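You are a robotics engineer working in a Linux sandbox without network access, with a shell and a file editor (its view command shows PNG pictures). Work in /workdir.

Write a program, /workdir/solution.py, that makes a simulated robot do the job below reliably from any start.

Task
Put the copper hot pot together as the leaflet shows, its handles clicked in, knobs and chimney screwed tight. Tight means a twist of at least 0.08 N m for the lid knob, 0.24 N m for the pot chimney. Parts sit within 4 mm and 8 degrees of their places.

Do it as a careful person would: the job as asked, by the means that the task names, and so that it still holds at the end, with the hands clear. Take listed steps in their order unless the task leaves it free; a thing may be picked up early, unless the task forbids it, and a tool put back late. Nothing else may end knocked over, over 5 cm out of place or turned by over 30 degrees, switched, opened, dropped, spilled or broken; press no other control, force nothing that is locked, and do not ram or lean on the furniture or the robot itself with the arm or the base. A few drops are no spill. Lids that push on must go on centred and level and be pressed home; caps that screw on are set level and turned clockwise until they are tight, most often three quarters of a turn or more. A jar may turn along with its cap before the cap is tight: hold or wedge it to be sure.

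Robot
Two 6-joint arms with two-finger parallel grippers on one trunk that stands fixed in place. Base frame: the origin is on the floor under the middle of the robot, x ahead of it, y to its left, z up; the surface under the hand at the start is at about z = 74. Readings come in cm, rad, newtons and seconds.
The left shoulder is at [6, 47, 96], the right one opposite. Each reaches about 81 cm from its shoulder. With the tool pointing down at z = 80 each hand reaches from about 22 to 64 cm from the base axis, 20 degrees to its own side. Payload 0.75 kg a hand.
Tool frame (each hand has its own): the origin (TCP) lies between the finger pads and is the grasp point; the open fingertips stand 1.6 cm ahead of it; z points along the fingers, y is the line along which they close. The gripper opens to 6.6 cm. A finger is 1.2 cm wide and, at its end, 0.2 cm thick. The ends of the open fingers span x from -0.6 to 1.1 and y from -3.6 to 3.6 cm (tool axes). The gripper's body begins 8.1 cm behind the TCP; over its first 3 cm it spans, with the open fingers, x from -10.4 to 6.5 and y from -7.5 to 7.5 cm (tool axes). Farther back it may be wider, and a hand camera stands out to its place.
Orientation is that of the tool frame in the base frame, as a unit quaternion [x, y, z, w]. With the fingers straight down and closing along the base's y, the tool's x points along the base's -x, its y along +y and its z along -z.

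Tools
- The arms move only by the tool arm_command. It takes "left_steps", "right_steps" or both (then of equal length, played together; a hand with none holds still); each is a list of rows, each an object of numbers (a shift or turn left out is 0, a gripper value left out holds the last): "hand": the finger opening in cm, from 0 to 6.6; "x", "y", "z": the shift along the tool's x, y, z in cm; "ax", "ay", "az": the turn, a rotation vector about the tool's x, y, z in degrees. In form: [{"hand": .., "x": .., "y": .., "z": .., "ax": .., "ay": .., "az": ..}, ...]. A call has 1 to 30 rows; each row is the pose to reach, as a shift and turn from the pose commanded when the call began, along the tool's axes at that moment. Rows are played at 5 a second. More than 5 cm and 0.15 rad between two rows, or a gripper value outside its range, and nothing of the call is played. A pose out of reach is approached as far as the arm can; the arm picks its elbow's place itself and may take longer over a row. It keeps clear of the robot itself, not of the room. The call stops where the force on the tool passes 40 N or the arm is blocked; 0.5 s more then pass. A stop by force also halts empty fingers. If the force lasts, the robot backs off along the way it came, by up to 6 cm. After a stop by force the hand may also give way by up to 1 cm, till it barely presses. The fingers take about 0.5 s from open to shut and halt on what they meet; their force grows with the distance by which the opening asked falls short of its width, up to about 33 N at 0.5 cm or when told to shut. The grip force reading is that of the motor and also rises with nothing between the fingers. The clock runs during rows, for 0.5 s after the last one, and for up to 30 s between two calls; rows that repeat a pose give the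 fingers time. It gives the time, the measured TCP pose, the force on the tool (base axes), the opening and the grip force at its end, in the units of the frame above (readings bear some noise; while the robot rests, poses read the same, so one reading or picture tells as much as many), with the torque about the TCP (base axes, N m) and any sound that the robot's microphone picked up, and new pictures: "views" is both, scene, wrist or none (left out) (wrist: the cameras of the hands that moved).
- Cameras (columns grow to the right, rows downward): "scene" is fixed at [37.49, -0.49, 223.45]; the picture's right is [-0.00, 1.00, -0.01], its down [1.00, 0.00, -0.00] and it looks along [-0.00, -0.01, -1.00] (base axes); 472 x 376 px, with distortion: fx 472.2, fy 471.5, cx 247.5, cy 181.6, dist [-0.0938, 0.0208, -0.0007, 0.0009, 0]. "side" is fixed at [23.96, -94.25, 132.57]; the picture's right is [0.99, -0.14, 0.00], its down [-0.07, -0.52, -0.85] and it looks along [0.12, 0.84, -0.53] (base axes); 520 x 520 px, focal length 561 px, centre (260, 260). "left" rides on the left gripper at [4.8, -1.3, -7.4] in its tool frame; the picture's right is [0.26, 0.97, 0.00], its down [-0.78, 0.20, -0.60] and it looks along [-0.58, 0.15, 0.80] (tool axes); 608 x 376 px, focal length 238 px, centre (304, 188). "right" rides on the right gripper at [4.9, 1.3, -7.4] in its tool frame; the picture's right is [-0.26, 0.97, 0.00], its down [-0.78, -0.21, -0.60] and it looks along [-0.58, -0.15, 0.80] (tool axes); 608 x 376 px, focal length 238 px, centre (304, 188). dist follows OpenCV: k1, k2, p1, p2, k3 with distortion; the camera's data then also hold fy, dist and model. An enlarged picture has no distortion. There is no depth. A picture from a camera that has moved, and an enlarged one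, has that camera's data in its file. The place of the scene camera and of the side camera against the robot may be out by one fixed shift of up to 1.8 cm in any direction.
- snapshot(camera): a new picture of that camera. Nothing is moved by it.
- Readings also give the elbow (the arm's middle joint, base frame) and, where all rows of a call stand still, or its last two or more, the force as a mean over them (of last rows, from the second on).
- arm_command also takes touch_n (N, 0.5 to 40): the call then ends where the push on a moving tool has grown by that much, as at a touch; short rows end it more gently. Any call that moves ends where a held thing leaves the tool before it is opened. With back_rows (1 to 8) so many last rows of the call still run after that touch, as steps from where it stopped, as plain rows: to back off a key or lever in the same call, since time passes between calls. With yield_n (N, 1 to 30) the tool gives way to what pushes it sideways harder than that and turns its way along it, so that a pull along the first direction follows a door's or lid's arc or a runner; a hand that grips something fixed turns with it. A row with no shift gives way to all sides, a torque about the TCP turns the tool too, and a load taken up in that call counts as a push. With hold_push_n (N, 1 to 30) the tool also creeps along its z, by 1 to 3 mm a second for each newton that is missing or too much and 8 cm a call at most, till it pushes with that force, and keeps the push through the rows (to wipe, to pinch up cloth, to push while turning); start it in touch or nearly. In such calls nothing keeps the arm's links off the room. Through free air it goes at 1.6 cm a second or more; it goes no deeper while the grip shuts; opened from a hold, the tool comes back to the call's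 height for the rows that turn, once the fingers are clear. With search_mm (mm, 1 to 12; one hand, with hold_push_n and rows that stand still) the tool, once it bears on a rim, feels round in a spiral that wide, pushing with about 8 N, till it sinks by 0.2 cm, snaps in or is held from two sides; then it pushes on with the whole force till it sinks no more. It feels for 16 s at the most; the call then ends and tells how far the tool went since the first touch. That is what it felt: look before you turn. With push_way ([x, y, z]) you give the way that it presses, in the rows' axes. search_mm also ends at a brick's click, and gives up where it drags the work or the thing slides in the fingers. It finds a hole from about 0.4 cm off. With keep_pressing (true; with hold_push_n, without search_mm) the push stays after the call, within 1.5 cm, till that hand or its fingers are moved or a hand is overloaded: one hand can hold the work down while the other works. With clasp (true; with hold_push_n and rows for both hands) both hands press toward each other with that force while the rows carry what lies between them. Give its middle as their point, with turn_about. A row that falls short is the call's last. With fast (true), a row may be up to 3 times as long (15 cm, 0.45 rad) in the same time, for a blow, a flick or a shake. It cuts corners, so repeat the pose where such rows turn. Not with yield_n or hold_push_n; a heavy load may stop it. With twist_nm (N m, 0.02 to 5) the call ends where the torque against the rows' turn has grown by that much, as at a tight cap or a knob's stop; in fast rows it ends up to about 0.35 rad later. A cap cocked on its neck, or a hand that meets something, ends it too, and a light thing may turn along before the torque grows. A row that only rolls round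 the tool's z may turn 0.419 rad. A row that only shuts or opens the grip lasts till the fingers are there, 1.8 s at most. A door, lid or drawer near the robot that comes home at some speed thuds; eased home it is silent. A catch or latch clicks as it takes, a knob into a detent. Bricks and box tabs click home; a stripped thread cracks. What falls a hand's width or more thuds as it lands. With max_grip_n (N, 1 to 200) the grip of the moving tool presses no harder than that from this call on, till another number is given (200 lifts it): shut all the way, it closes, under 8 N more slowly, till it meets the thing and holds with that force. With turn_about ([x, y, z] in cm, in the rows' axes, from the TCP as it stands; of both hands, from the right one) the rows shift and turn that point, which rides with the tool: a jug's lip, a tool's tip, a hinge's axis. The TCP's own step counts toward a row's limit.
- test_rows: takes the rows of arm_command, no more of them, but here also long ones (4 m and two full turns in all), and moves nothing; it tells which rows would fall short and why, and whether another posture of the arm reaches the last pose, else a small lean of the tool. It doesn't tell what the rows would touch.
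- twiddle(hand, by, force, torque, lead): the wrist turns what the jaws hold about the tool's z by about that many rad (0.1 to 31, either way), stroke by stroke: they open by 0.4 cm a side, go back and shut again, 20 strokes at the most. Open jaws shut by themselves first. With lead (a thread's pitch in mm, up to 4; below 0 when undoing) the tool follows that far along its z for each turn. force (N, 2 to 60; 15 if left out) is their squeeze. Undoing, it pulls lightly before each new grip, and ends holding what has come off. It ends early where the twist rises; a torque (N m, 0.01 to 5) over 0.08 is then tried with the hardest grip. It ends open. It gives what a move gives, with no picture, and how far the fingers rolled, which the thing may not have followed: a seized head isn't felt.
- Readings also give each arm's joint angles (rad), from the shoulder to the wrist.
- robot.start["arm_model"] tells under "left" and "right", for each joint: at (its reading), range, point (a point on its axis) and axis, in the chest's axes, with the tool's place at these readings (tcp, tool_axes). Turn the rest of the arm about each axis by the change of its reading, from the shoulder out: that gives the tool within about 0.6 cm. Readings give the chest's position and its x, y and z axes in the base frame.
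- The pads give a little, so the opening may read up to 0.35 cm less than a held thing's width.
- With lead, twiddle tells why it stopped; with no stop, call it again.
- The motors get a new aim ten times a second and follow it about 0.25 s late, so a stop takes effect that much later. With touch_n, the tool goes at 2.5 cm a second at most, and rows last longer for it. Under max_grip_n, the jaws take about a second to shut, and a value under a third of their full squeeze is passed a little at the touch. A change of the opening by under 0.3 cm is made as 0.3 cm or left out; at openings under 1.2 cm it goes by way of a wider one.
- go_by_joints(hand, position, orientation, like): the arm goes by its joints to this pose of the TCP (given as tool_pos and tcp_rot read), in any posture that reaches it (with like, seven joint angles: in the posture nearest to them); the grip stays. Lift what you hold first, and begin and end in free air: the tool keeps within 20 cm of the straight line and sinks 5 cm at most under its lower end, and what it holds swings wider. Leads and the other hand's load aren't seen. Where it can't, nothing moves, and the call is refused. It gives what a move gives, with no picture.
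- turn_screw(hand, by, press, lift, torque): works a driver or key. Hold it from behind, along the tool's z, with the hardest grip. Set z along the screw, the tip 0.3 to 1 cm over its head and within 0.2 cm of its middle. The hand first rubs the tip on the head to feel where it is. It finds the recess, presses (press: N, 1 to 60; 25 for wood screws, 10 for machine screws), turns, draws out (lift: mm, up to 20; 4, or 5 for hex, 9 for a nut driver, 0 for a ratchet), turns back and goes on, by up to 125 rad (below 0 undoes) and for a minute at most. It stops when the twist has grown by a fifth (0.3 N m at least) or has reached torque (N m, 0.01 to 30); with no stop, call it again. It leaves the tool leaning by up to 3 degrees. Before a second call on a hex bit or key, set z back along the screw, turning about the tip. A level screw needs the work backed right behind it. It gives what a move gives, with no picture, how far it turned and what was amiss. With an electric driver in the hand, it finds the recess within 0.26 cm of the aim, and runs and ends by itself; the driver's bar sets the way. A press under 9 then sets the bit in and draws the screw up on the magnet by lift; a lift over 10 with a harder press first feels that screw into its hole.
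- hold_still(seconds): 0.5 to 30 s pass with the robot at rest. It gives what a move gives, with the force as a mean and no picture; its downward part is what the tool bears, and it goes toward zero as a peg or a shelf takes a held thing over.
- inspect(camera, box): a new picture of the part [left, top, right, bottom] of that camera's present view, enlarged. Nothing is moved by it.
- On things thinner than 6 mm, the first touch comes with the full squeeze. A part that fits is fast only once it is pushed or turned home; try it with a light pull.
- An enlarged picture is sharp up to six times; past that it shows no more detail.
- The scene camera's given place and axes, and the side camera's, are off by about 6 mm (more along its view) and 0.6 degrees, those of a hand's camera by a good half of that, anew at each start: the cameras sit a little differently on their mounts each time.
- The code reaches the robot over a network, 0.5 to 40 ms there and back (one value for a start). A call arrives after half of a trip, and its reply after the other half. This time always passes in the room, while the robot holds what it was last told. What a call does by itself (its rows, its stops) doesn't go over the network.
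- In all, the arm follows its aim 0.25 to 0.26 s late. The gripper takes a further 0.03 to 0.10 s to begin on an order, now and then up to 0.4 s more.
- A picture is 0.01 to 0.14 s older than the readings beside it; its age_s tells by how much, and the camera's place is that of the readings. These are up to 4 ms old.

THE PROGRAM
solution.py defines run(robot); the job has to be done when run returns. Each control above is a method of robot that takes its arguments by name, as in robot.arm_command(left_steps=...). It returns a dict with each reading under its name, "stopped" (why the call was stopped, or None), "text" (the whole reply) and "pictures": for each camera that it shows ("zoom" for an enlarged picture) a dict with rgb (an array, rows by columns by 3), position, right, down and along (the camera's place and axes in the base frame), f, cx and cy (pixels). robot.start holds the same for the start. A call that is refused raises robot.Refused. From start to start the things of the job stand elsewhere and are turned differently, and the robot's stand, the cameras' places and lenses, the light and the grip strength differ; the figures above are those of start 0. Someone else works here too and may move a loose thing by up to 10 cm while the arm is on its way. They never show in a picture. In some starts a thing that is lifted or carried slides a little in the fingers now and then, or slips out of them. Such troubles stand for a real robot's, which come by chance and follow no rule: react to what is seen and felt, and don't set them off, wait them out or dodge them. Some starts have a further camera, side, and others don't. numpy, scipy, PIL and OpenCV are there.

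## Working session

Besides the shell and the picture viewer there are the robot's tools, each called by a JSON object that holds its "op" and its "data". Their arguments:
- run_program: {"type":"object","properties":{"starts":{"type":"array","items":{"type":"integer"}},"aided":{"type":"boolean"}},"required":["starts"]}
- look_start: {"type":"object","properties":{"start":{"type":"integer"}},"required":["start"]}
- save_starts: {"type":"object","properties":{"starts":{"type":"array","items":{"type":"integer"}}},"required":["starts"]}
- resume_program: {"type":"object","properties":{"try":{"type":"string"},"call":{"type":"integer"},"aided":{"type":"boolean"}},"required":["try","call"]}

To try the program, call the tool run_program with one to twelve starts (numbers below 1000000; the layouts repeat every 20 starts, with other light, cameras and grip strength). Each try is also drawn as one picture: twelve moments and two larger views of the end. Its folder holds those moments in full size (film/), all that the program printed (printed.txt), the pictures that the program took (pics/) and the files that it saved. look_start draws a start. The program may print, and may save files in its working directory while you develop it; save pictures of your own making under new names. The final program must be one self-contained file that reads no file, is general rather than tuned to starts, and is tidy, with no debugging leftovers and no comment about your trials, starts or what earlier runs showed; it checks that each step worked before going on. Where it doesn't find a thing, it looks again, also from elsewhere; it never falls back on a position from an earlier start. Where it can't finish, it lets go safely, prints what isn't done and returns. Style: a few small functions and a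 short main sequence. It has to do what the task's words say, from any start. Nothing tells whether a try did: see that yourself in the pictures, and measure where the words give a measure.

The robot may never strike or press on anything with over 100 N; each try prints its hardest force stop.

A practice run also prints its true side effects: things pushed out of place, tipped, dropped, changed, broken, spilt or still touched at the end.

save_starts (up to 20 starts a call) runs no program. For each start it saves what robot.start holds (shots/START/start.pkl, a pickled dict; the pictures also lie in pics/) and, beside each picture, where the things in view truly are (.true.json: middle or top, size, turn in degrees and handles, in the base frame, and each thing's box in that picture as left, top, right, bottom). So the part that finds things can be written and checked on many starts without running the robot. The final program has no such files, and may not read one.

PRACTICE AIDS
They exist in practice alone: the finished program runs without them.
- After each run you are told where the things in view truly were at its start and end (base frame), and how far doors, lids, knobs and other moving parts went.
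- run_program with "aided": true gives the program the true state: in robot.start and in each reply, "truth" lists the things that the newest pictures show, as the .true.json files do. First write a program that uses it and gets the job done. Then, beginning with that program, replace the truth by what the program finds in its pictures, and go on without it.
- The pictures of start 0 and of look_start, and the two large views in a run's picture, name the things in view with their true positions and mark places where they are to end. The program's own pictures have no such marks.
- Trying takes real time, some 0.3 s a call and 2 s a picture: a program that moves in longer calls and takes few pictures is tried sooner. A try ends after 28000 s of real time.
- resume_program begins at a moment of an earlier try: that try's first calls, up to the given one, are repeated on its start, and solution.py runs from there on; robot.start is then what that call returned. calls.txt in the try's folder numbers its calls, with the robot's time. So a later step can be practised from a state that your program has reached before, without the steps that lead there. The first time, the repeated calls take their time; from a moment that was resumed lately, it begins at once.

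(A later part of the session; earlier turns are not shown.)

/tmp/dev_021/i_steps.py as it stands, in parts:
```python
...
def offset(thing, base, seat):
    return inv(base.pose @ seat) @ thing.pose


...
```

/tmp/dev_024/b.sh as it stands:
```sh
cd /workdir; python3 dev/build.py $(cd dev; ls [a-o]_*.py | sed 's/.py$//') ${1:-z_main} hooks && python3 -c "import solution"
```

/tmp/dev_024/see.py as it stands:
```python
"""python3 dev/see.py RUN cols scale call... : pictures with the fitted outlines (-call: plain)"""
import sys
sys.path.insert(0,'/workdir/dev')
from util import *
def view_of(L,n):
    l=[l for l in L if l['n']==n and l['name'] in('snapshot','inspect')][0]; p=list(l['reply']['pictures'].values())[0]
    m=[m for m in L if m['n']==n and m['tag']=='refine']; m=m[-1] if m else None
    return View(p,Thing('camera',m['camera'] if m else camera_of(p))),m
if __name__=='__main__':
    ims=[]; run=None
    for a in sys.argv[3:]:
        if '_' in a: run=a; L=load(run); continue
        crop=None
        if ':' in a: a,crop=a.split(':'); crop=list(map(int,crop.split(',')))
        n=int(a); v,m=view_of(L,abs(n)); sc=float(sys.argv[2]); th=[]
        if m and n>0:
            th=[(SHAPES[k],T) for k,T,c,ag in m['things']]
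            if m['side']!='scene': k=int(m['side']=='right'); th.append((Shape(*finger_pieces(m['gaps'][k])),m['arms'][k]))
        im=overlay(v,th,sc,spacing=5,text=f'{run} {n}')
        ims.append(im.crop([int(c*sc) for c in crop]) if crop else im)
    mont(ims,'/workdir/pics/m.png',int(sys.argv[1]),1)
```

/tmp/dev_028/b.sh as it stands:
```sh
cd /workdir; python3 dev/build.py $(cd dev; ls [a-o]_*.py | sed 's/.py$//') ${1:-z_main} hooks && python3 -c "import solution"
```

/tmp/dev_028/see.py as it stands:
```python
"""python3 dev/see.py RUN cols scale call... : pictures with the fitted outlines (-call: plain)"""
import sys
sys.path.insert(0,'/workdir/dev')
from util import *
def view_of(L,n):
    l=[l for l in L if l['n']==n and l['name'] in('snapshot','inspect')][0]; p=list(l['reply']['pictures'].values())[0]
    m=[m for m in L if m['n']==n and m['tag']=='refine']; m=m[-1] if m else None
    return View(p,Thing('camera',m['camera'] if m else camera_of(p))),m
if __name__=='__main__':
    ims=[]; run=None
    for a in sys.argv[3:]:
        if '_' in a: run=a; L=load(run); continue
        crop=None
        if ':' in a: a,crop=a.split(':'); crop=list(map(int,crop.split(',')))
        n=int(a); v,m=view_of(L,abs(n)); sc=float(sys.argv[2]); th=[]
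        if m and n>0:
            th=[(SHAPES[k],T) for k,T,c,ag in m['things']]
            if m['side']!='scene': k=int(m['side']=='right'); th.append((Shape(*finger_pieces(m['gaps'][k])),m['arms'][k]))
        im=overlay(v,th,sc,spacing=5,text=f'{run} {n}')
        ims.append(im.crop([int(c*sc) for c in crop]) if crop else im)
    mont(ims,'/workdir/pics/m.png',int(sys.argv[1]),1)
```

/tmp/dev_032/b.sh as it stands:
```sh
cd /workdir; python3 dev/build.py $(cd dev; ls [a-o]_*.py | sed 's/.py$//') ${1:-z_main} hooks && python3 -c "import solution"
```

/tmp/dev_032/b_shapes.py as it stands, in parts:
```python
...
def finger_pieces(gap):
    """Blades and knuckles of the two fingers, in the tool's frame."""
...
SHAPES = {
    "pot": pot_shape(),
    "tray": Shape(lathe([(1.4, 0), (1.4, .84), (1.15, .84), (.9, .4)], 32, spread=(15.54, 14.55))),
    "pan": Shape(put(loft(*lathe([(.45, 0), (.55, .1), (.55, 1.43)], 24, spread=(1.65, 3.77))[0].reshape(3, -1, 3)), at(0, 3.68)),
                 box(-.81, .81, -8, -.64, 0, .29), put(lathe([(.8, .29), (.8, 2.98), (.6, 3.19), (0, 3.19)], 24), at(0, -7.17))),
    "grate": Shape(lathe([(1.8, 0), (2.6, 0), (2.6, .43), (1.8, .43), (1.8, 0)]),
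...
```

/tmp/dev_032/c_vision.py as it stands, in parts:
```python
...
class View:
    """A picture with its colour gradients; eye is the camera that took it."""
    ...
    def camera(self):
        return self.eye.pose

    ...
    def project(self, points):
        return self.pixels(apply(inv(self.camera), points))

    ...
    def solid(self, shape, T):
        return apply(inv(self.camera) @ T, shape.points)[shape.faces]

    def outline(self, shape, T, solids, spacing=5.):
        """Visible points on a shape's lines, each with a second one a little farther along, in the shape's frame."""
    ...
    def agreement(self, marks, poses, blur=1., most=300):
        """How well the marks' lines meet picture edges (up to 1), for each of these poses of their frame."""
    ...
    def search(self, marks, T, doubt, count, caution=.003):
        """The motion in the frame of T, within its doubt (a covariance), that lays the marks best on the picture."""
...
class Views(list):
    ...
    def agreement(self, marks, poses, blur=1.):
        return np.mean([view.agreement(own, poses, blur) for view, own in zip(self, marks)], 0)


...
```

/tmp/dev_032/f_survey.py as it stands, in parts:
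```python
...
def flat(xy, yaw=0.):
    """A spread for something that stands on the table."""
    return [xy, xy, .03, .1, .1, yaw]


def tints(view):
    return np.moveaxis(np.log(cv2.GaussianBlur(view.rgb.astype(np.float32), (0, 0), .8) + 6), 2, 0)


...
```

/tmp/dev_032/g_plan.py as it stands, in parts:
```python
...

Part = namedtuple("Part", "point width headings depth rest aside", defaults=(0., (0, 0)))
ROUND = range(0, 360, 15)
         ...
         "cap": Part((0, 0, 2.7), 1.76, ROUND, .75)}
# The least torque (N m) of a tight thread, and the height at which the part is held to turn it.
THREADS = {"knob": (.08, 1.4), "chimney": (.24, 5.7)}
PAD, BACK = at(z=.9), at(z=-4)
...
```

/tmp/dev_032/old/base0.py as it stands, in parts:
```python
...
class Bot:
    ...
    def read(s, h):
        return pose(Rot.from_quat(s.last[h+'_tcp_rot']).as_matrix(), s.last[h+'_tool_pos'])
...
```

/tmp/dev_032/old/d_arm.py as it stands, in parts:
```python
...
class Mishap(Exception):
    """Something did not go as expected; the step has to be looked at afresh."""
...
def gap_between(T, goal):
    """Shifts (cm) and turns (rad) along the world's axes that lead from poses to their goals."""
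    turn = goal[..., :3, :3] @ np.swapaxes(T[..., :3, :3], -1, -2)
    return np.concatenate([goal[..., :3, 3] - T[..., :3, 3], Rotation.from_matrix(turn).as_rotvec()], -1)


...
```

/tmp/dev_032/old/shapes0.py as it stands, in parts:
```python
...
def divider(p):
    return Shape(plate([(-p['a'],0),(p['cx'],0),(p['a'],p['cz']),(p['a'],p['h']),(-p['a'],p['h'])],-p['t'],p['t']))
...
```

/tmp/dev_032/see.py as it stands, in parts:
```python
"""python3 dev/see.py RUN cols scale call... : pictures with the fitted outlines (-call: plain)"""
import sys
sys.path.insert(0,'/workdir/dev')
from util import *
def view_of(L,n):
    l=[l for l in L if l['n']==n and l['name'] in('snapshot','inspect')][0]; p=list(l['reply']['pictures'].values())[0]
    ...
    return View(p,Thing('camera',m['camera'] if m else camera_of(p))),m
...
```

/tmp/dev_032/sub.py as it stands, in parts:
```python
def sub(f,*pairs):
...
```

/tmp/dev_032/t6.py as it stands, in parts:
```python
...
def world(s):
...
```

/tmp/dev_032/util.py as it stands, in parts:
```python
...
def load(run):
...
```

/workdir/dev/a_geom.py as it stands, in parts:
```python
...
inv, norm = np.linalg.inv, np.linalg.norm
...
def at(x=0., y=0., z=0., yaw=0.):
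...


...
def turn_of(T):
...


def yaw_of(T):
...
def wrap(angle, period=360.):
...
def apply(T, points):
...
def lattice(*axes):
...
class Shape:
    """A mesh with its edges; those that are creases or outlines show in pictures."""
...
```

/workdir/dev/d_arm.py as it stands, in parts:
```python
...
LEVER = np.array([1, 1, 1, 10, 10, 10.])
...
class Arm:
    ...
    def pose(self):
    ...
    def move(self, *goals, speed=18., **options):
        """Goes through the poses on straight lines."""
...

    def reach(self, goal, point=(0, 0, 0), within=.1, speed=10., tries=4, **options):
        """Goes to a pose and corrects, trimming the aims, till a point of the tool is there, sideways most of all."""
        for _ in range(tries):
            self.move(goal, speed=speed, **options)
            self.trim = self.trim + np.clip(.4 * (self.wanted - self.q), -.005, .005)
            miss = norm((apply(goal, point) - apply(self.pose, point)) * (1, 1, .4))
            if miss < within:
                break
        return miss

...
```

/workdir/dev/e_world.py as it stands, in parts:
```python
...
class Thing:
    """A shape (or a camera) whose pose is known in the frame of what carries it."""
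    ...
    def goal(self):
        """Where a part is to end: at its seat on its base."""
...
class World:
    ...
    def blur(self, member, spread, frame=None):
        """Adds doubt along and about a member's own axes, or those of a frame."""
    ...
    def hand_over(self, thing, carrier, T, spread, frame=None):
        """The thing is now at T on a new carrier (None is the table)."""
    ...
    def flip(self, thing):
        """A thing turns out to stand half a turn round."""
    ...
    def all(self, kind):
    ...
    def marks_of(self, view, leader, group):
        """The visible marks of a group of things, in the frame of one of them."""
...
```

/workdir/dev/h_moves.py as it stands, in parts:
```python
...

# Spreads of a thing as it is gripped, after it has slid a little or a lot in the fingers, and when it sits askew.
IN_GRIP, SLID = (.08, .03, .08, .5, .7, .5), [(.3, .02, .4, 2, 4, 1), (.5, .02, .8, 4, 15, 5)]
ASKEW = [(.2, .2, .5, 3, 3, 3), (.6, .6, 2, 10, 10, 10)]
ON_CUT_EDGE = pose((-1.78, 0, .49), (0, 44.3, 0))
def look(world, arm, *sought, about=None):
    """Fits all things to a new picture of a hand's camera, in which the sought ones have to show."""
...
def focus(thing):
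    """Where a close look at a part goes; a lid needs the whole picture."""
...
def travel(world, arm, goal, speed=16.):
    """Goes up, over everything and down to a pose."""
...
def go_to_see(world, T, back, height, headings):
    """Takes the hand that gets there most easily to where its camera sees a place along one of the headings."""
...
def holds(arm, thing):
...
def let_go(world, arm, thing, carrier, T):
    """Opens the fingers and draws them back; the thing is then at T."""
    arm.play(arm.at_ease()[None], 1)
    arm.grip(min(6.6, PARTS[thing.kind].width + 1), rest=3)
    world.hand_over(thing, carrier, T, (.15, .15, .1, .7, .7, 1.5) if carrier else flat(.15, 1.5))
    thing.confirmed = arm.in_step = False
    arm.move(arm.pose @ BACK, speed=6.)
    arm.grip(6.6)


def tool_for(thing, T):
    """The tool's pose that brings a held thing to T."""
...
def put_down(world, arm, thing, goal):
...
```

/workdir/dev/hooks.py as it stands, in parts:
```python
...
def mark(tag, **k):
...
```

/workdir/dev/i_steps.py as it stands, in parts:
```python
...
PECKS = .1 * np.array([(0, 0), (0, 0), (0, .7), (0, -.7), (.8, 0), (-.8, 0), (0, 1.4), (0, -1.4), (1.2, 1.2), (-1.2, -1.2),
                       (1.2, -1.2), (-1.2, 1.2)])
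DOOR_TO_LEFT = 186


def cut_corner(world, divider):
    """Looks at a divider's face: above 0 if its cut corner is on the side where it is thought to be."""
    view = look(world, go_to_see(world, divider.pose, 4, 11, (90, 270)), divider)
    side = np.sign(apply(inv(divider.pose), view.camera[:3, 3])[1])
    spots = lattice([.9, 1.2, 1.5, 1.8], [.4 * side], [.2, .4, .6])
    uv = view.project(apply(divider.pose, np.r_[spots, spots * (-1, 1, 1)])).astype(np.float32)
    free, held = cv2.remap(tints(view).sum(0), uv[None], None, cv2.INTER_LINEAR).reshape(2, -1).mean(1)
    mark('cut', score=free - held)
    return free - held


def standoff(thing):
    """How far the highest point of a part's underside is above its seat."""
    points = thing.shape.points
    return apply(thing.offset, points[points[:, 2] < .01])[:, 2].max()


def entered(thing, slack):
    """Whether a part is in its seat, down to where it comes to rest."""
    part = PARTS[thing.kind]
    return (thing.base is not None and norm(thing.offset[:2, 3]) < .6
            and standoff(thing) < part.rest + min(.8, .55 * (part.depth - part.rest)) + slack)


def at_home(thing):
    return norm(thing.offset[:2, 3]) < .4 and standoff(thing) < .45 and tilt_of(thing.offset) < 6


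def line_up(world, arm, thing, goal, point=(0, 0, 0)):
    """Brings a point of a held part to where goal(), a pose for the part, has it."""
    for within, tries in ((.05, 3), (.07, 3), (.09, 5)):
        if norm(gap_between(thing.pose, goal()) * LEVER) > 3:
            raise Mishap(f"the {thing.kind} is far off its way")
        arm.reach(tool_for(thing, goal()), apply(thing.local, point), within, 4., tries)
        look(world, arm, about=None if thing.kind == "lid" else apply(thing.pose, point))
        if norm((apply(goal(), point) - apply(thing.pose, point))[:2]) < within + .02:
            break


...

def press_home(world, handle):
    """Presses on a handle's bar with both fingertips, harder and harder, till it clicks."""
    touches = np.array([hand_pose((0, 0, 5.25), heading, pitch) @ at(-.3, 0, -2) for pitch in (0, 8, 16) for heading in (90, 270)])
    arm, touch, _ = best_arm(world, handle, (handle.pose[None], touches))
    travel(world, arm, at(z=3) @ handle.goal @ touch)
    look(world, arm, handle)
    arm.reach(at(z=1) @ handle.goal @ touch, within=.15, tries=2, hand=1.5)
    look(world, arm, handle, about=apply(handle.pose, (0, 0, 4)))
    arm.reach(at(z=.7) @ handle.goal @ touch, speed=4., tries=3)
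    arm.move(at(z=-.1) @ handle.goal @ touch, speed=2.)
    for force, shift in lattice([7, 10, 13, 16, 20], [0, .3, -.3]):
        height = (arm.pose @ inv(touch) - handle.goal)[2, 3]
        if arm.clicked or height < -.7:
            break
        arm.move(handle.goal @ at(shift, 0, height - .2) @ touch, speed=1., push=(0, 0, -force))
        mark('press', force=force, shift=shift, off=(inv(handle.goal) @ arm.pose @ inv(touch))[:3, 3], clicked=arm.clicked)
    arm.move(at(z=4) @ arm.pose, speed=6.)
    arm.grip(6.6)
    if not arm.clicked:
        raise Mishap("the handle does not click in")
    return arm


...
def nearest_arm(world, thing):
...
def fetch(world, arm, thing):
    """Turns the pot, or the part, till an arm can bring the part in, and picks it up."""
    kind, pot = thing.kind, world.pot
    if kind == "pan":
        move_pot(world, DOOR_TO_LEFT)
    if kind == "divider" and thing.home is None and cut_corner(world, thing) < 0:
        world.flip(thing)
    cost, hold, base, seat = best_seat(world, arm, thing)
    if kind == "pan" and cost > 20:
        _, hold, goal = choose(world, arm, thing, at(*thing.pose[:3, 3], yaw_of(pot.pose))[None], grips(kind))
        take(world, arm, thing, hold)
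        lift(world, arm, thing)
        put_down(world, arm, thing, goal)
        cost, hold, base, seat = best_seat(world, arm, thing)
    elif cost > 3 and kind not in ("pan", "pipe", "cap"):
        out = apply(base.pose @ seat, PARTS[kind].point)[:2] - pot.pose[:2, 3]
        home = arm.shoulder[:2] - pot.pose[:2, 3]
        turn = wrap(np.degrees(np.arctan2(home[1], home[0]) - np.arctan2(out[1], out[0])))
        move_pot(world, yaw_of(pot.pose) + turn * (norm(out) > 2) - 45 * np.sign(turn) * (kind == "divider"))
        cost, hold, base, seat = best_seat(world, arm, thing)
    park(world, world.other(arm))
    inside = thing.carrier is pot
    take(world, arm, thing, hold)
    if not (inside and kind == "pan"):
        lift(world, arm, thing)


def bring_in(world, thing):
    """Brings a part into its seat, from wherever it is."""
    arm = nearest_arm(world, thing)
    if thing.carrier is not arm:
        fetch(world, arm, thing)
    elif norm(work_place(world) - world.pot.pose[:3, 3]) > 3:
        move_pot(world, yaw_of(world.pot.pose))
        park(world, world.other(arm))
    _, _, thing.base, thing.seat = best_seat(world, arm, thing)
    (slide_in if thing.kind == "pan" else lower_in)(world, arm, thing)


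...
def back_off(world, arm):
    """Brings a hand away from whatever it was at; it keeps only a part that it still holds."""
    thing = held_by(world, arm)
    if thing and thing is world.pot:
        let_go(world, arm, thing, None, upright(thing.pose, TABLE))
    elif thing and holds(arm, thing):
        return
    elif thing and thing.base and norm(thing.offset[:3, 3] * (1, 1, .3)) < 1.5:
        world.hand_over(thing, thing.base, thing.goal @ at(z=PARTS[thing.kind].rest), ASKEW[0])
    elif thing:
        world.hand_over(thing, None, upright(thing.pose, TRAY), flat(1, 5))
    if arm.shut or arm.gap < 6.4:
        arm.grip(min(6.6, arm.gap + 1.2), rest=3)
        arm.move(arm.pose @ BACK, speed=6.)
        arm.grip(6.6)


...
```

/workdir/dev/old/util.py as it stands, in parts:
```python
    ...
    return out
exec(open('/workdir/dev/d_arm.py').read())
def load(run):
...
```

```bash
cd /workdir; cat dev/util.py | head -60; python3 - <<'E'
import sys,glob,collections
sys.path.insert(0,'/workdir/dev')
from util import *
D=collections.defaultdict(list); F=collections.defaultdict(list); P=collections.defaultdict(list)
for run in sorted(glob.glob('/workdir/runs/033*')):
    L=pickle.load(open(run+'/log.pkl','rb')); n=0
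    for l in L:
        if l['tag']=='plan': kind=l['kind']
        if l['tag']=='peck':
            n+=1
            (D if l['down'] else F)[kind].append(l['height'])
            if l['down']: P[kind].append(n); n=0
for k in D: print(k,'down',np.percentile(D[k],[0,50,90,100]),'blocked',np.round(sorted(F[k])[:6],2),'pecks',P[k])
E
```

```text
import os
os.environ['OMP_NUM_THREADS']='1'; os.environ['OPENBLAS_NUM_THREADS']='1'
import sys,pickle,json,glob,time
sys.path[:0]=['/workdir/dev','/workdir']
for _p in sorted(glob.glob('/workdir/dev/[a-o]_*.py')): exec(compile(open(_p).read(),_p,'exec'))
cv2.setNumThreads(1)
MARKS=[]
def mark(tag,**k): MARKS.append((tag,k))
from PIL import Image, ImageDraw
from mont import mont
np.set_printoptions(precision=2,suppress=True,linewidth=170)
def overlay(v,things,scale=2,occ=(),spacing=3,text='',gamma=.7,colour=(0,255,255)):
    """things, occ: lists of (shape, T)"""
    im=cv2.resize((255*(v.rgb/255.)**gamma).astype(np.uint8),None,fx=scale,fy=scale,interpolation=cv2.INTER_CUBIC)
    solids=[v.solid(*a) for a in list(things)+list(occ)]
    for sh,T in things:
        m=v.outline(sh,T,solids,spacing)
        for u in v.project(apply(T,m[:,0])): cv2.circle(im,tuple(np.round(((u+.5)*scale-.5)*16).astype(int)),int(5*scale),colour,-1,cv2.LINE_AA,4)
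    cv2.putText(im,str(text),(4,16),0,.5,(255,255,0),1)
    return Image.fromarray(im)
NAMES={'copper hot pot':'pot','ash pan':'pan','fire grate':'grate','charcoal stick':'charcoal','broth divider':'divider','half lid':'lid','draught pipe':'pipe','damper cap':'cap','loop handle':'handle','lid knob':'knob','pot chimney':'chimney'}
def truth_pose(t):
    n=NAMES[t['name']]; T=at(*t['centre'][:2],t['foot_top_z'][0],t['yaw'])
    if n=='lid': T=T@at(0,5.02)
    if n=='handle': T=T@at(yaw=90)
    return n,T
def truth_things(s):
    seen={}
    for f in glob.glob(f'/workdir/shots/{s%20}/pics/*.true.json'):
        for t in json.load(open(f))['things']: seen[t['name'],tuple(t['centre'])]=t
    return [truth_pose(seen[k]) for k in sorted(seen)]
class Lazy(dict):
    def __getitem__(s,k):
        if k=='rgb' and s.get('rgb') is None: return np.array(Image.open(s['file']).convert('RGB'))
        return dict.__getitem__(s,k)
def load(run):
    L=pickle.load(open(f'/workdir/runs/{run}/log.pkl','rb'))
    files=sorted(glob.glob(f'/workdir/runs/{run}/pics/*.png'),key=lambda f:int(os.path.basename(f).split('_')[0]))
    need=[(l,c) for l in L[1:] for c in (l.get('reply',{}).get('pictures') or {})]
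    later=files[len(files)-len(need):]
    for (l,c),f in zip(need,later):
        p=l['reply']['pictures'][c]=Lazy(l['reply']['pictures'][c],file=f)
        if p.get('rgb') is not None and p['rgb'].ndim<3: p['rgb']=cv2.imdecode(p['rgb'],1)
    P=L[0]['reply'].get('pictures') or {}
    for c in P: P[c]=Lazy(P[c],file=f'/workdir/runs/{run}/pics/000_{c}.png',rgb=None)
    return L
class Stub:
    def __init__(s,start): s.start=start
grate down [-0.03 -0.01  0.07  0.09] blocked [5.85] pecks [1, 1, 1, 1, 1, 1, 2, 1, 1, 1, 1]
charcoal down [0.02 0.06 0.08 0.08] blocked [] pecks [1, 1, 1, 1, 1, 1, 1, 1, 1, 1, 1]
divider down [-0.24 -0.06  0.06  0.86] blocked [0.81 0.95 2.52 3.6  4.11 4.15] pecks [1, 2, 1, 1, 1, 2, 1, 1, 1, 1, 1, 2, 1, 1, 1, 1, 1, 1, 1, 1, 1, 2, 1, 1, 1, 1, 1, 1, 1, 1, 1, 1, 1, 2, 1, 1, 5, 4, 1, 1, 1, 1, 1, 1]
handle down [-0.03  0.11  0.21  0.66] blocked [0.82 1.04 1.05 1.06 1.06 1.2 ] pecks [1, 1, 1, 1, 1, 1, 1, 3, 1, 1, 1, 1, 3, 1, 1, 1, 1, 1, 2, 10, 2, 1]
lid down [0.02 0.12 0.35 0.53] blocked [0.58] pecks [1, 1, 1, 1, 1, 1, 1, 1, 1, 1, 1, 1, 1, 2, 1, 1, 1, 1]
knob down [-0.01  0.13  0.18  0.35] blocked [1.16] pecks [1, 1, 1, 1, 1, 1, 1, 1, 1, 1, 1, 1, 1, 1, 1, 1, 2, 1]
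chimney down [0.65 0.72 0.84 0.85] blocked [] pecks [1, 1, 1, 1, 1, 1, 1, 1, 1]
pipe down [-0.01  0.05  0.18  0.5 ] blocked [] pecks [1, 1, 1, 1, 1, 1, 1, 1, 1]
cap down [0.03 0.08 0.17 0.38] blocked [0.45] pecks [1, 2, 1, 1, 1, 1, 1, 1, 1]
```

```bash
cd /workdir; grep -n "def tints" -A12 dev/f_survey.py; cat > dev/t8.py <<'E'
import sys
sys.path.insert(0,'/workdir/dev')
from util import *
from multiprocessing import Pool
def colour(view,T):
    side = np.sign(apply(inv(T), view.camera[:3, 3])[1])
    spots = lattice([.9, 1.2, 1.5, 1.8], [.4 * side], [.2, .4, .6])
    uv = view.project(apply(T, np.r_[spots, spots * (-1, 1, 1)])).astype(np.float32)
    free, held = cv2.remap(tints(view).sum(0), uv[None], None, cv2.INTER_LINEAR).reshape(2, -1).mean(1)
    return free-held
def one(run):
    L=load(run); out=[]; rng=np.random.default_rng(1); prev=None
    for l in L:
        if l['name'] in('inspect','snapshot'): pic=l
        if l['tag']=='refine': prev,ref=(ref if prev is not None else l),l
        if l['tag']=='cut':
            view=View(list(pic['reply']['pictures'].values())[0],Thing('camera',ref['camera']))
            th=ref['things']; c=ref['camera']
            k=min([i for i,x in enumerate(th) if x[0]=='divider' and x[2]=='tray'],key=lambda i:abs(norm((th[i][1]-ref['arms'][ref['side']=='right'])[:2,3])-4))
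            T0=th[k][1]
            tr=[t for t in pic['reply'].get('truth') or [] if 'divider' in t['name']]
            if not tr: continue
            t=min(tr,key=lambda t:norm(np.array(t['centre'][:2])-T0[:2,3]))
            res=[]
            for shift in (0,rng.uniform(-1,1)):
                found=[]
                for yaw in (0,180):
                    T=T0@at(shift,yaw=yaw)
                    solids=[view.solid(SHAPES[x[0]],T if i==k else x[1]) for i,x in enumerate(th)]+[view.solid(Shape(*finger_pieces(6.6)),ref['arms'][ref['side']=='right'])]
                    marks=view.outline(SHAPES['divider'],T,solids,4.)
                    m=view.search(marks,T,np.diag((.7,.15,.03,.1,.1,1.5))**2,1500)
                    U=T@pose(m[:3],m[3:]); found.append((view.agreement(marks,U[None])[0],colour(view,U),U))
                good=int(abs(wrap(yaw_of(T0)-t['yaw']))>90); g,b=found[good],found[1-good]
                res+=[g[0],b[0],g[1],b[1],apply(inv(g[2]),t['centre'])[0]]
            out.append((run[-7:],l['n'],res))
    return out
if __name__=='__main__':
    R=sum(Pool(4).map(one,[r for r in sorted(os.listdir('/workdir/runs')) if r[:3] in('032','033') and os.path.exists(f'/workdir/runs/{r}/log.pkl')]),[])
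    A=np.array([r[2] for r in R]).reshape(-1,5); print(len(A))
    print('agree good',np.percentile(A[:,0],[0,5,50]),'diff',np.percentile(A[:,0]-A[:,1],[0,2,5,50]),'colour diff',np.percentile(A[:,2]-A[:,3],[0,2,5,50]),'x',np.percentile(A[:,4],[0,5,50,95,100]))
    for k in np.argsort(A[:,0]-A[:,1]+.05*(A[:,2]-A[:,3]))[:6]: print(R[k//2][:2],A[k])
E
time python3 dev/t8.py
```

```text
16:def tints(view):
17-    return np.moveaxis(np.log(cv2.GaussianBlur(view.rgb.astype(np.float32), (0, 0), .8) + 6), 2, 0)
18-
19-
20-def cue(view, kind):
21-    """Where the top of a thin part may show from afar (0 to 1): a handle's is golden, a divider's is a bright line."""
22-    red, _, blue = tints(view)
23-    if view.fingers or kind not in ("handle", "divider"):
24-        return np.zeros_like(red)
25-    if kind == "handle":
26-        return np.clip((red - blue - np.median(red - blue) - .15) / .4, 0, 1)
27-    return np.clip((cv2.morphologyEx(blue, cv2.MORPH_TOPHAT, np.ones((7, 7))) - .15) / .6, 0, 1)
28-
160
agree good [0.52 0.54 0.64] diff [-0.01  0.01  0.01  0.05] colour diff [1.79 2.05 2.49 3.68] x [-0.42 -0.29  0.16  0.53  0.66]
('tart118', 231) [ 0.52  0.5   0.96 -0.9   0.41]
('tart118', 231) [ 0.53  0.5   1.05 -0.95  0.39]
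('tart118', 290) [ 0.54  0.54  1.25 -1.25  0.53]
('tart118', 290) [ 0.54  0.54  1.25 -1.2   0.55]
('tart143', 170) [ 0.61  0.57  0.9  -1.1  -0.  ]
('tart130', 235) [ 0.57  0.58  1.55 -1.5   0.56]
real	0m24.919s
user	0m43.803s
sys	0m0.627s
```

```bash
cd /workdir; cp -r dev /tmp/dev_033; cat dev/sub.py; python3 - <<'E'
import sys
sys.path.insert(0,'/workdir/dev')
from sub import *
def rep(f,a,b):
    p='/workdir/dev/'+f; s=open(p).read(); assert s.count(a)==1,(f,a,s.count(a)); open(p,'w').write(s.replace(a,b))
def between(f,a,b,new):
    p='/workdir/dev/'+f; s=open(p).read(); i=s.index(a); j=s.index(b,i); open(p,'w').write(s[:i]+new+s[j:])
between('g_plan.py','Part = namedtuple','# The least torque','''# point, width, headings: where a part is gripped, how wide it is there and from which sides it can be taken.
# depth: how far it goes into its seat. seated: how far above that it may seem to be once it has gone in.
# rest: how high it stays till it is pressed or screwed home. ends: half the length that has to be lined up.
# aside: how it keeps off the pot's tube on its way down.
Part = namedtuple("Part", "point width headings depth seated rest ends aside", defaults=(0., 0., 0., (0, 0)))
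ROUND = range(0, 360, 15)
PARTS = {"pot": Part((0, 0, 14.1), 6.06, range(15, 360, 30), 1.),
         "pan": Part((0, -7.17, 2.05), 1.6, range(45, 136, 15), 1.),
         "grate": Part((0, 0, 7.2), .96, ROUND, 6.02, .6),
         "charcoal": Part((0, 0, 6.7), 3.55, range(30, 360, 60), 7.6, .6),
         "divider": Part((0, 0, 4.1), .26, [180], 4.5, .35, ends=2.3, aside=(.3, 0)),
         "handle": Part((0, 0, 3.2), 5.18, [90, 270], 1.36, .6, .25, 2.2),
         "lid": Part((0, -6.46, 2.5), .56, ROUND, .9, .38, .1, 9.5, (0, -.4)),
         "knob": Part((0, 0, 1.85), 2.76, ROUND, 1.3, .8, .3),
         "chimney": Part((0, 0, 5.7), 5.06, ROUND, 1.1, .95, .7),
         "pipe": Part((0, 0, 3.8), 5.06, ROUND, 1.02, .5),
         "cap": Part((0, 0, 2.7), 1.76, ROUND, .75, .4)}
''')
rep('d_arm.py','''    def reach(self, goal, point=(0, 0, 0), within=.1, speed=10., tries=4, **options):
        """Goes to a pose and corrects, trimming the aims, till a point of the tool is there, sideways most of all."""''','''    def reach(self, goal, points=(0, 0, 0), within=.1, speed=10., tries=4, **options):
        """Goes to a pose and corrects, trimming the aims, till points of the tool are there, sideways most of all."""''')
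rep('d_arm.py','miss = norm((apply(goal, point) - apply(self.pose, point)) * (1, 1, .4))','miss = norm((apply(goal, points) - apply(self.pose, points)) * (1, 1, .4), axis=-1).max()')
rep('h_moves.py','(.15, .15, .1, .7, .7, 1.5) if carrier','(.12, .12, .03, .2, .2, 1.2) if carrier')
between('i_steps.py','def cut_corner','def standoff','''def read_face(world, divider):
    """Looks at a divider's face to see where it stands along its holder, and at which end its corner is cut."""
    view, found = look(world, go_to_see(world, divider.pose, 4, 11, (90, 270)), divider), []
    for _ in range(2):
        world.flip(divider)
        marks = world.marks_of(view, divider, [divider])
        motion = view.search(marks, divider.pose, np.diag((.7, .15, .03, .1, .1, 1.5)) ** 2, 1500)
        T = divider.pose @ pose(motion[:3], motion[3:])
        spots = lattice([.9, 1.2, 1.5, 1.8], [.4 * np.sign(apply(inv(T), view.camera[:3, 3])[1])], [.2, .4, .6])
        uv = view.project(apply(T, np.r_[spots, spots * (-1, 1, 1)])).astype(np.float32)
        cut, whole = cv2.remap(tints(view).sum(0), uv[None], None, cv2.INTER_LINEAR).reshape(2, -1).mean(1)
        found.append((view.agreement(marks, T[None])[0] + .05 * (cut - whole), T))
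    mark('cut', scores=np.array([one[0] for one in found]))
    world.hand_over(divider, divider.carrier, max(found, key=lambda one: one[0])[1], (.15, .08, .03, .1, .1, 1))


''')
between('i_steps.py','def entered','def at_home','''def entered(thing, slack):
    """Whether a part is in its seat, down to where it comes to rest."""
    return thing.base is not None and norm(thing.offset[:2, 3]) < .6 and standoff(thing) < PARTS[thing.kind].seated + slack


''')
between('i_steps.py','def line_up','def press_home','''def line_up(world, arm, thing, goal, points):
    """Brings points of a held part to where goal(), a pose for the part, has them."""
    for within, tries in ((.05, 3), (.07, 3), (.09, 5)):
        if norm(gap_between(thing.pose, goal()) * LEVER) > 3:
            raise Mishap(f"the {thing.kind} is far off its way")
        arm.reach(tool_for(thing, goal()), apply(thing.local, points), within, 4., tries)
        look(world, arm, about=None if thing.kind == "lid" else apply(thing.pose, points).mean(0))
        if norm((apply(goal(), points) - apply(thing.pose, points))[:, :2], axis=1).max() < within + .02:
            break


def sinks(arm, thing, shift, rim, slack):
    """Lowers a held part from the height of its seat's rim, by short steps at first, as long as the hand follows."""
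    rest = PARTS[thing.kind].rest
    for z in [rim - .7, *np.arange(rim - 1.3, 0, -1.6)]:
        if z > rest + .3:
            arm.move(tool_for(thing, thing.goal @ at(*shift, z)), speed=3.)
            if thing.offset[2, 3] > z + .3 + slack:
                return False
    arm.move(tool_for(thing, thing.goal @ at(*shift, rest - .25)), speed=3.)
    return True


def lower_in(world, arm, thing):
    """Brings a held part over its seat and lowers it; where it meets a rim, it is lifted and tried again."""
    part, over = PARTS[thing.kind], lambda shift, z: thing.goal @ at(*shift, z)
    loose, rim = [thing.base] * (thing.base is not world.pot), part.depth
    travel(world, arm, tool_for(thing, over(part.aside, rim + (3.5 if any(part.aside) else 2.2))))
    look(world, arm, world.pot, thing)
    for base in loose:
        world.blur(base, flat(.2))
        look(world, arm, base, about=focus(base))
    arm.reach(tool_for(thing, over(part.aside, rim + 1.1)), thing.local[:3, 3], .15, 6., 2)
    for peck, shift in enumerate(PECKS + np.divide(part.aside, 8)):
        look(world, arm, thing, *loose, about=focus(thing))
        line_up(world, arm, thing, lambda: over(shift, rim + .55), lattice([-part.ends, part.ends], [0], [0]))
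        down = sinks(arm, thing, shift, rim, .04 * peck)
        world.blur(thing, JOLTED, arm.pose @ PAD)
        look(world, arm, thing, about=focus(thing))
        mark('peck', down=down and entered(thing, .04 * peck), height=standoff(thing), off=thing.offset[:3, 3])
        if down and entered(thing, .04 * peck):
            return
        rim = np.clip(thing.offset[2, 3], rim, part.depth + .6)
        arm.move(at(z=rim + .7 - thing.offset[2, 3]) @ arm.pose, speed=4.)
        world.blur(thing, JOLTED, arm.pose @ PAD)
        world.blur(thing.base, flat(.1 if loose else .02))
    raise Mishap(f"the {thing.kind} does not go in")


def pan_at(pan, back, rise=0., side=0., roll=0.):
    """The ash pan's pose so far out of its seat; its nose is down so that its handle clears the tray's rim."""
    dip = pose(turn=(-min(3.5, .6 * back + .5), 0, 0)) @ pose(turn=(0, roll, 0))
    return pan.goal @ at(side, -back, rise) @ pose(NOSE) @ dip @ pose(-NOSE)


def under_bowl(pan):
    return pan.base is not None and norm(pan.offset[:3, 3] * (4, 1, 3)) < 14.5


def draw_out(arm, pan, back):
    stations = [one for one in (3, 5.5, 8) if one > -pan.offset[1, 3]] + [back]
    arm.move(*[tool_for(pan, pan_at(pan, one, one / 30)) for one in stations], speed=3.)


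def advances(world, arm, pan, back, *way):
    """Moves the ash pan on by a step; False if it is held up or rides on its rails."""
    arm.move(tool_for(pan, pan_at(pan, back, *way)), speed=2.5)
    world.blur(pan, (.03, .01, .03, .1, .5, .7), arm.pose @ PAD)
    world.blur(world.pot, flat(.02, .05))
    if back > 5:
        look(world, arm, pan, about=apply(world.pot.pose, DOOR))
    mark('slid', off=pan.offset[:3, 3], corner=apply(pan.offset, NOSE), turn=turn_of(pan.offset))
    return -pan.offset[1, 3] < max(back, 0) + .4 and (back > 0 or pan.offset[2, 3] < .2)


def slide_in(world, arm, pan):
    """Slides the ash pan in. It barely fits between its rails, so it enters rolled, with one edge between them;
    that edge is laid against its rail, and then the other one comes down."""
    if not under_bowl(pan):
        travel(world, arm, tool_for(pan, pan_at(pan, 17, 2.5)))
        look(world, arm, world.pot, pan)
        arm.reach(tool_for(pan, pan_at(pan, 12.6, 1, -.3, 9)), within=.15, speed=5., tries=2)
    for side, roll in ((-.3, 9), (-.3, 9), (-.4, 10), (-.2, 8), (-.3, 11), (-.3, 7.5)):
        if pan.offset[1, 3] > -9:
            draw_out(arm, pan, 10.4)
            world.blur(world.pot, flat(.1, .7))
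        look(world, arm, world.pot, pan)
        if norm(apply(inv(PAD) @ pan.local, PARTS["pan"].point)) > .8:
            raise Mishap("the pan has slid in the fingers")
        arm.move(tool_for(pan, pan_at(pan, 10.4, .3, side, roll)), speed=3.)
        look(world, arm, pan, about=apply(world.pot.pose, DOOR))
        line_up(world, arm, pan, lambda: pan_at(pan, 10.2, .1, side, roll), [NOSE])
        steps = [(8.8, 0, side, roll), (7.8, -.05, side, roll), (7.8, -.1, .3, roll), (7.6, -.15, .3, -1), (5.5, 0), (3, 0), (1, 0), (-.35, 0)]
        if all(advances(world, arm, pan, *step) for step in steps):
            return
    raise Mishap("the pan does not go in")


''')
rep('i_steps.py','DOOR_TO_LEFT = 186\n','''# The pot's yaw with its door to the left arm, the door's middle, and the corner of the ash pan that goes in first.
DOOR_TO_LEFT, DOOR, NOSE = 186, (0, -7, 1.5), np.array([2.2, 8, 0])
''')
rep('h_moves.py','''# Spreads of a thing as it is gripped, after it has slid a little or a lot in the fingers, and when it sits askew.
IN_GRIP, SLID = (.08, .03, .08, .5, .7, .5), [(.3, .02, .4, 2, 4, 1), (.5, .02, .8, 4, 15, 5)]
ASKEW =''','''# Spreads of a thing as it is gripped, after a touch, after a short or long slide in the fingers, and sitting askew.
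IN_GRIP, JOLTED = (.08, .03, .08, .5, .7, .5), (.03, .01, .05, .3, 1.2, .4)
SLID = [(.3, .02, .4, 2, 4, 1), (.5, .02, .8, 4, 15, 5)]
ASKEW =''')
rep('i_steps.py','''    if kind == "divider" and thing.home is None and cut_corner(world, thing) < 0:
        world.flip(thing)
''','''    if kind == "divider" and thing.home is None:
        read_face(world, thing)
''')
rep('i_steps.py','''    arm = nearest_arm(world, thing)
    if thing.carrier is not arm:
''','''    arm = nearest_arm(world, thing)
    if thing.carrier is arm and thing.kind == "pan":
        put_down(world, arm, thing, thing.home)
    if thing.carrier is not arm:
''')
rep('i_steps.py','''    elif thing and holds(arm, thing):
        return
''','''    elif thing and holds(arm, thing):
        if thing.kind == "pan" and under_bowl(thing):
            draw_out(arm, thing, 15)
        return
''')
E
sed -i 's/cut_corner/read_face/' dev/fake.py; grep -n "read_face" dev/fake.py; bash dev/b.sh; time python3 dev/fake.py 0 11 2>&1 | tail -12
```

```text
def sub(f,*pairs):
    s=open('/workdir/dev/'+f).read()
    for a,b in zip(pairs[::2],pairs[1::2]):
        assert s.count(a)==1,(f,a,s.count(a)); s=s.replace(a,b)
    open('/workdir/dev/'+f,'w').write(s)
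def cut(f,a,b,new):
    s=open('/workdir/dev/'+f).read(); assert s.count(a)==1,(f,a); i=s.index(a); j=s.index(b,i+1) if b else len(s)
    open('/workdir/dev/'+f,'w').write(s[:i]+new+s[j:])
45:    S.Arm.lag=lambda a,q,way,push:0*q; S.checkpoint=lambda *a:None; S.tightens=lambda a,l:(a.roll(5.4),next(CY))[1]; S.read_face=lambda *a:1.; S.World.scan_yaw=lambda *a:None; S.World.spot=lambda *a:1.
0 r:pot/8 l:pan/31 r:gra/0 r:cha/0 r:div/0 r:div/0 r:div/0 r:pot/0 r:div/0 l:han/16 r:pot/0 l:han/0 l:lid/24 r:pot/0 l:lid/8 l:kno/0 r:pot/0 l:kno/0 r:chi/0 r:pip/0 r:cap/0 the hot pot is put together
t 859 calls 503 cpu 25
11 r:pot/16 l:pan/24 r:gra/0 r:cha/0 r:div/0 r:div/0 r:div/0 r:pot/0 r:div/0 r:pot/0 l:han/0 r:pot/0 l:han/0 l:lid/31 r:pot/0 l:lid/16 l:kno/16 r:kno/0 r:pot/0 l:kno/16 r:kno/0 r:chi/0 r:pip/8 r:cap/8 the hot pot is put together
t 916 calls 548 cpu 23
real	0m49.215s
user	0m47.271s
sys	0m0.078s
```

```bash
cd /workdir; python3 - <<'E'
import sys
sys.path.insert(0,'/workdir/dev')
from sub import *
sub('i_steps.py','''            draw_out(arm, pan, 10.4)
            world.blur(world.pot, flat(.1, .7))
''','''            draw_out(arm, pan, 10.4)
''','''for step in steps):
            return
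''','''for step in steps):
            return
        world.blur(world.pot, flat(.1, .7))
''')
E
cat dev/z_res.py; bash dev/b.sh z_res; python3 dev/brief.py 033_start144 033_start154 | cut -c1-400
```

```text
def run(robot):
    world = resumed(robot)
    first = sum(t.placed for t in world.things)
    for kind in ORDER[first:first + (1 if first == 0 else 2)]:
        persist(world, install, min((t for t in world.all(kind) if not t.placed), key=lambda t: t.pose[0, 3]))
033_start144 
 k0@18 t48 POT pan -0.9 -0.4 0.1 /0d 
 k1@88 t150 peck+(-0.02) grate -0.9 0.4 0.1 /0d 
 k2@123 t196 peck+(0.03) charcoal -1.9 -1.2 0.6 /0d 
 k3@159 t239 peck+(-0.04) divider 0.4 -0.4 -0.1 /0d 
 k4@189 t279 peck+(-0.13) divider -1.1 0.5 -0.2 /0d 
 k5@227 t327 peck+(-0.09) divider 1.3 0.3 -0.1 /0d 
 k6@261 t372 POT peck+(-0.11) divider 1.1 0.0 -0.3 /0d 
 k7@333 t466 peck+(0.03) snap@370 10.0N0.0 handle 0.1 0.2 -0.4 /0d 
 k8@374 t521 POT peck-(1.23) peck-(1.22) peck+(-0.02) !!464 the handle does not click in!! again pot 0.43 by 0.0 0.1 !!470 the handle is not where it should be!! again pot 0.42 by 0.1 0.1 !!480 the handle is not where it should be!! again pot 0.43 by 0.1 0.1 moved@489 handle 0.0 0.1 -0.2 -0.6 -3.7 7.2 !!494 the handle does not click in!! again pot 0.44 by -0.0 0.1 !!506 the handle does not click i
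033_start154 
 k0@18 t51 POT !!36 the pan is not where it should be!! again pot 0.60 by 0.0 0.0 again pan 0.81 by -1.9 -8.2 moved@74 pot -0.0 -1.1 0.0 0.1 0.2 -2.6 !!101 the pan is not where it should be!! again pot 0.58 by -0.0 -0.0 yaw6 moved@110 pan 0.2 0.2 0.4 -0.5 -9.0 -1.2 pan -0.2 -0.1 -0.4 /0d 
 k1@143 t212 peck+(-0.01) grate 0.0 -0.2 0.2 /0d 
 k2@179 t260 peck+(0.07) charcoal 1.1 1.2 1.1 /0d 
 k3@220 t309 peck-(0.81) peck-(4.30) peck-(4.24) peck-(2.52) moved@283 divider 0.2 0.4 0.4 10.7 -6.8 -0.5 peck+(0.45) divider -0.3 0.6 0.2 /0d 
 k4@297 t398 peck-(4.39) peck-(0.95) peck-(3.60) peck+(0.86) divider 0.2 0.8 -0.2 /0d 
 k5@382 t496 moved@386 divider -0.1 -0.6 -0.0 0.2 -0.1 1.1 peck+(-0.06) divider 0.7 -0.6 -0.4 /0d 
 k6@422 t550 POT yaw5 moved@475 pot 0.1 -0.2 0.0 -0.1 -0.1 -4.3 peck+(-0.08) divider 1.0 0.2 -0.2 /0d 
 k7@498 t650 peck-(1.23) peck+(0.05) snap@554 10.0N0.3 handle 0.3 -0.5 -1.1 /0d 
 k8@558 t723 peck-(1.32) moved@586 handle 0.4 0.3 -0.2 2.5 -4.3 -0.2 peck-(1.21) peck-(1.21) peck-(1.31) peck-(0.82) moved@626 handle 0.2 0.3 0.2 4.0 -0.1 -1.9 peck-(1.20) peck-(1.05) peck-(1.68) moved@653 handle -0.2 0.6 -0.3 7.7 3.6 -3.1 peck-(1.75) peck+(0.66) thud, thud@673 thud@674 !!681 the handle is not where it should be!! again pot 0.45 by 0.0 -0.1 !!690 the handle is not where it should 
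```

{"op": "resume_program", "data": {"try": "033_start144", "call": 333, "aided": true}}

```text
start 144: the program ran to its end; ended at 630 s after 121 calls; force stops 0; side effects: none; picture: runs/034_start144/film.png
truly, at the start (base frame, cm): copper hot pot middle [44.5, -3.0, 81.2], turned -90.0 degrees; ash pan middle [27.1, 22.7, 76.0], turned -13.0 degrees; fire grate middle [34.3, -26.3, 78.5], turned -94.0 degrees; charcoal stick middle [33.7, -35.3, 78.1], turned -94.0 degrees; broth divider middle [30.9, -47.2, 76.9], turned -94.0 degrees; broth divider middle [34.8, -47.5, 76.9], turned -94.0 degrees; broth divider middle [38.8, -47.8, 76.9], turned -94.0 degrees; broth divider middle [42.8, -48.0, 76.9], turned -94.0 degrees; half lid middle [37.1, 23.5, 75.9], turned -92.0 degrees; half lid middle [49.9, 23.0, 75.9], turned -92.0 degrees; draught pipe middle [55.6, -28.7, 76.9], turned -94.0 degrees; damper cap middle [52.0, -38.5, 76.1], turned -94.0 degrees; loop handle middle [42.4, 40.3, 77.3], turned -92.0 degrees; loop handle middle [51.4, 40.0, 77.3], turned -92.0 degrees; lid knob middle [27.4, 41.0, 75.7], turned -92.0 degrees; lid knob middle [33.4, 40.7, 75.7], turned -92.0 degrees
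truly, at the end (base frame, cm): copper hot pot middle [31.2, -3.9, 81.2], turned -63.0 degrees; ash pan middle [27.2, -5.9, 76.2], turned -63.0 degrees; fire grate middle [31.2, -4.0, 86.6], turned 13.0 degrees; charcoal stick middle [31.2, -4.0, 86.7], turned 14.0 degrees; broth divider middle [37.2, -5.8, 82.5], turned -18.0 degrees; broth divider middle [33.1, 2.1, 82.5], turned 72.0 degrees; broth divider middle [29.2, -10.2, 82.5], turned -108.0 degrees; broth divider middle [24.9, -1.9, 82.5], turned 163.0 degrees; half lid middle [37.1, 23.5, 75.9], turned -92.0 degrees; half lid middle [49.8, 23.0, 75.9], turned -92.0 degrees; draught pipe middle [55.6, -28.7, 76.9], turned -94.0 degrees; damper cap middle [52.0, -38.5, 76.1], turned -94.0 degrees; loop handle middle [36.3, -14.1, 86.5], turned 117.0 degrees; loop handle middle [26.0, 6.2, 86.5], turned -63.0 degrees; lid knob middle [27.3, 40.9, 75.7], turned -92.0 degrees; lid knob middle [33.3, 40.7, 75.7], turned -92.0 degrees
```

```bash
cd /workdir; python3 dev/brief.py 034_start144 | cut -c1-500; python3 dev/pecks.py 034_start144 0 999 'loop handle'; python3 dev/est.py 034_start144 333 375 handle; python3 - <<'E'
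import sys
sys.path.insert(0,'/workdir/dev')
from util import *
L=pickle.load(open('/workdir/runs/034_start144/log.pkl','rb'))
print([ (l['n'],l['who'][-4][:5]) for l in L if l['name'] in('inspect','snapshot')])
E
```

```text
034_start144 peck+(-0.02) snap@375 10.0N0.0 handle 0.2 0.4 -0.1 /0d POT peck+(0.00) snap@451 7.0N0.3 handle 0.2 0.0 -0.1 /0d
358 peck -0.02 est [11.43  0.  ] z9.70 yaw-90.0 tilt [-0.11 -0.  ] ag 0.71 | true [11.32 -0.  ] z[ 9.9 15.6] yaw -180 t1 potT0
378 placed 0.00 est [11.47 -0.02] z9.71 yaw-90.8 tilt [-0.02  0.04] ag 0.68 | true [11.37 -0.09] z[ 9.6 15.3] yaw -180 t0 potT0
436 peck 0.00 est [-11.31   0.  ] z9.72 yaw89.9 tilt [ 0.92 -0.02] ag 0.55 | true [-11.36  -0.05] z[ 9.7 15.5] yaw 0 t2 potT0
454 placed 0.00 est [-11.43   0.02] z9.71 yaw89.7 tilt [-0.01  0.02] ag 0.67 | true [-11.36  -0.05] z[ 9.6 15.3] yaw 0 t0 potT0
339 fetch/take/look tray ag 0.81 err [ 3.6 -1.7 -1. ] others [ 4.3 -1. ] yaw -3/-92 tilt 0/0
341 fetch/take/look tray ag 0.71 err [ 3.7 -1.7 -1.3] others [ 4.2 -0.8] yaw -4/-92 tilt 0/0
346 fetch/lift/look left ag 0.69 err [ 3.7 -2.1 -1.6] others [ 4.5 -0.5] yaw -4/-92 tilt 0/0
349 bring_i/lower_i/look left ag 0.62 err [ 1.4 -0.2 -0.2] others [2.9 0.2] yaw -32/-121 tilt 0/0
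351 bring_i/lower_i/look left ag 0.58 err [ 1.7 -0.7 -0.6] others [ 1.7 -0.7] yaw -32/-121 tilt 0/1
353 lower_i/line_up/look left ag 0.62 err [ 1.8 -0.5 -1.1] others [ 1.7 -0.7] yaw -32/-121 tilt 0/0
355 lower_i/line_up/look left ag 0.63 err [ 2.   0.3 -1.4] others [ 1.7 -0.7] yaw -32/-121 tilt 0/1
358 bring_i/lower_i/look left ag 0.71 err [ 2.   0.3 -2.2] others [ 1.7 -0.7] yaw -32/-122 tilt 0/1
366 install/press_h/look pot ag 0.66 err [ 1.5  0.3 -0.6] others [1.4 0.4] yaw -32/-122 tilt 0/0
368 install/press_h/look pot ag 0.64 err [ 1.4  0.2 -0.7] others [ 1.7 -0.5] yaw -33/-122 tilt 0/0
[(339, 'take'), (341, 'take'), (346, 'lift'), (349, 'lower'), (351, 'lower'), (353, 'line_'), (355, 'line_'), (358, 'lower'), (366, 'press'), (368, 'press'), (378, 'insta'), (382, 'take'), (384, 'take'), (400, 'move_'), (406, 'move_'), (411, 'slide'), (417, 'take'), (419, 'take'), (424, 'lift'), (427, 'lower'), (430, 'lower'), (433, 'line_'), (436, 'lower'), (444, 'press'), (446, 'press'), (454, 'insta')]
```

```bash
cd /workdir; python3 dev/see.py 3 1 034_start144 346 355 433; bash dev/b.sh
```

```text
(no output)
```

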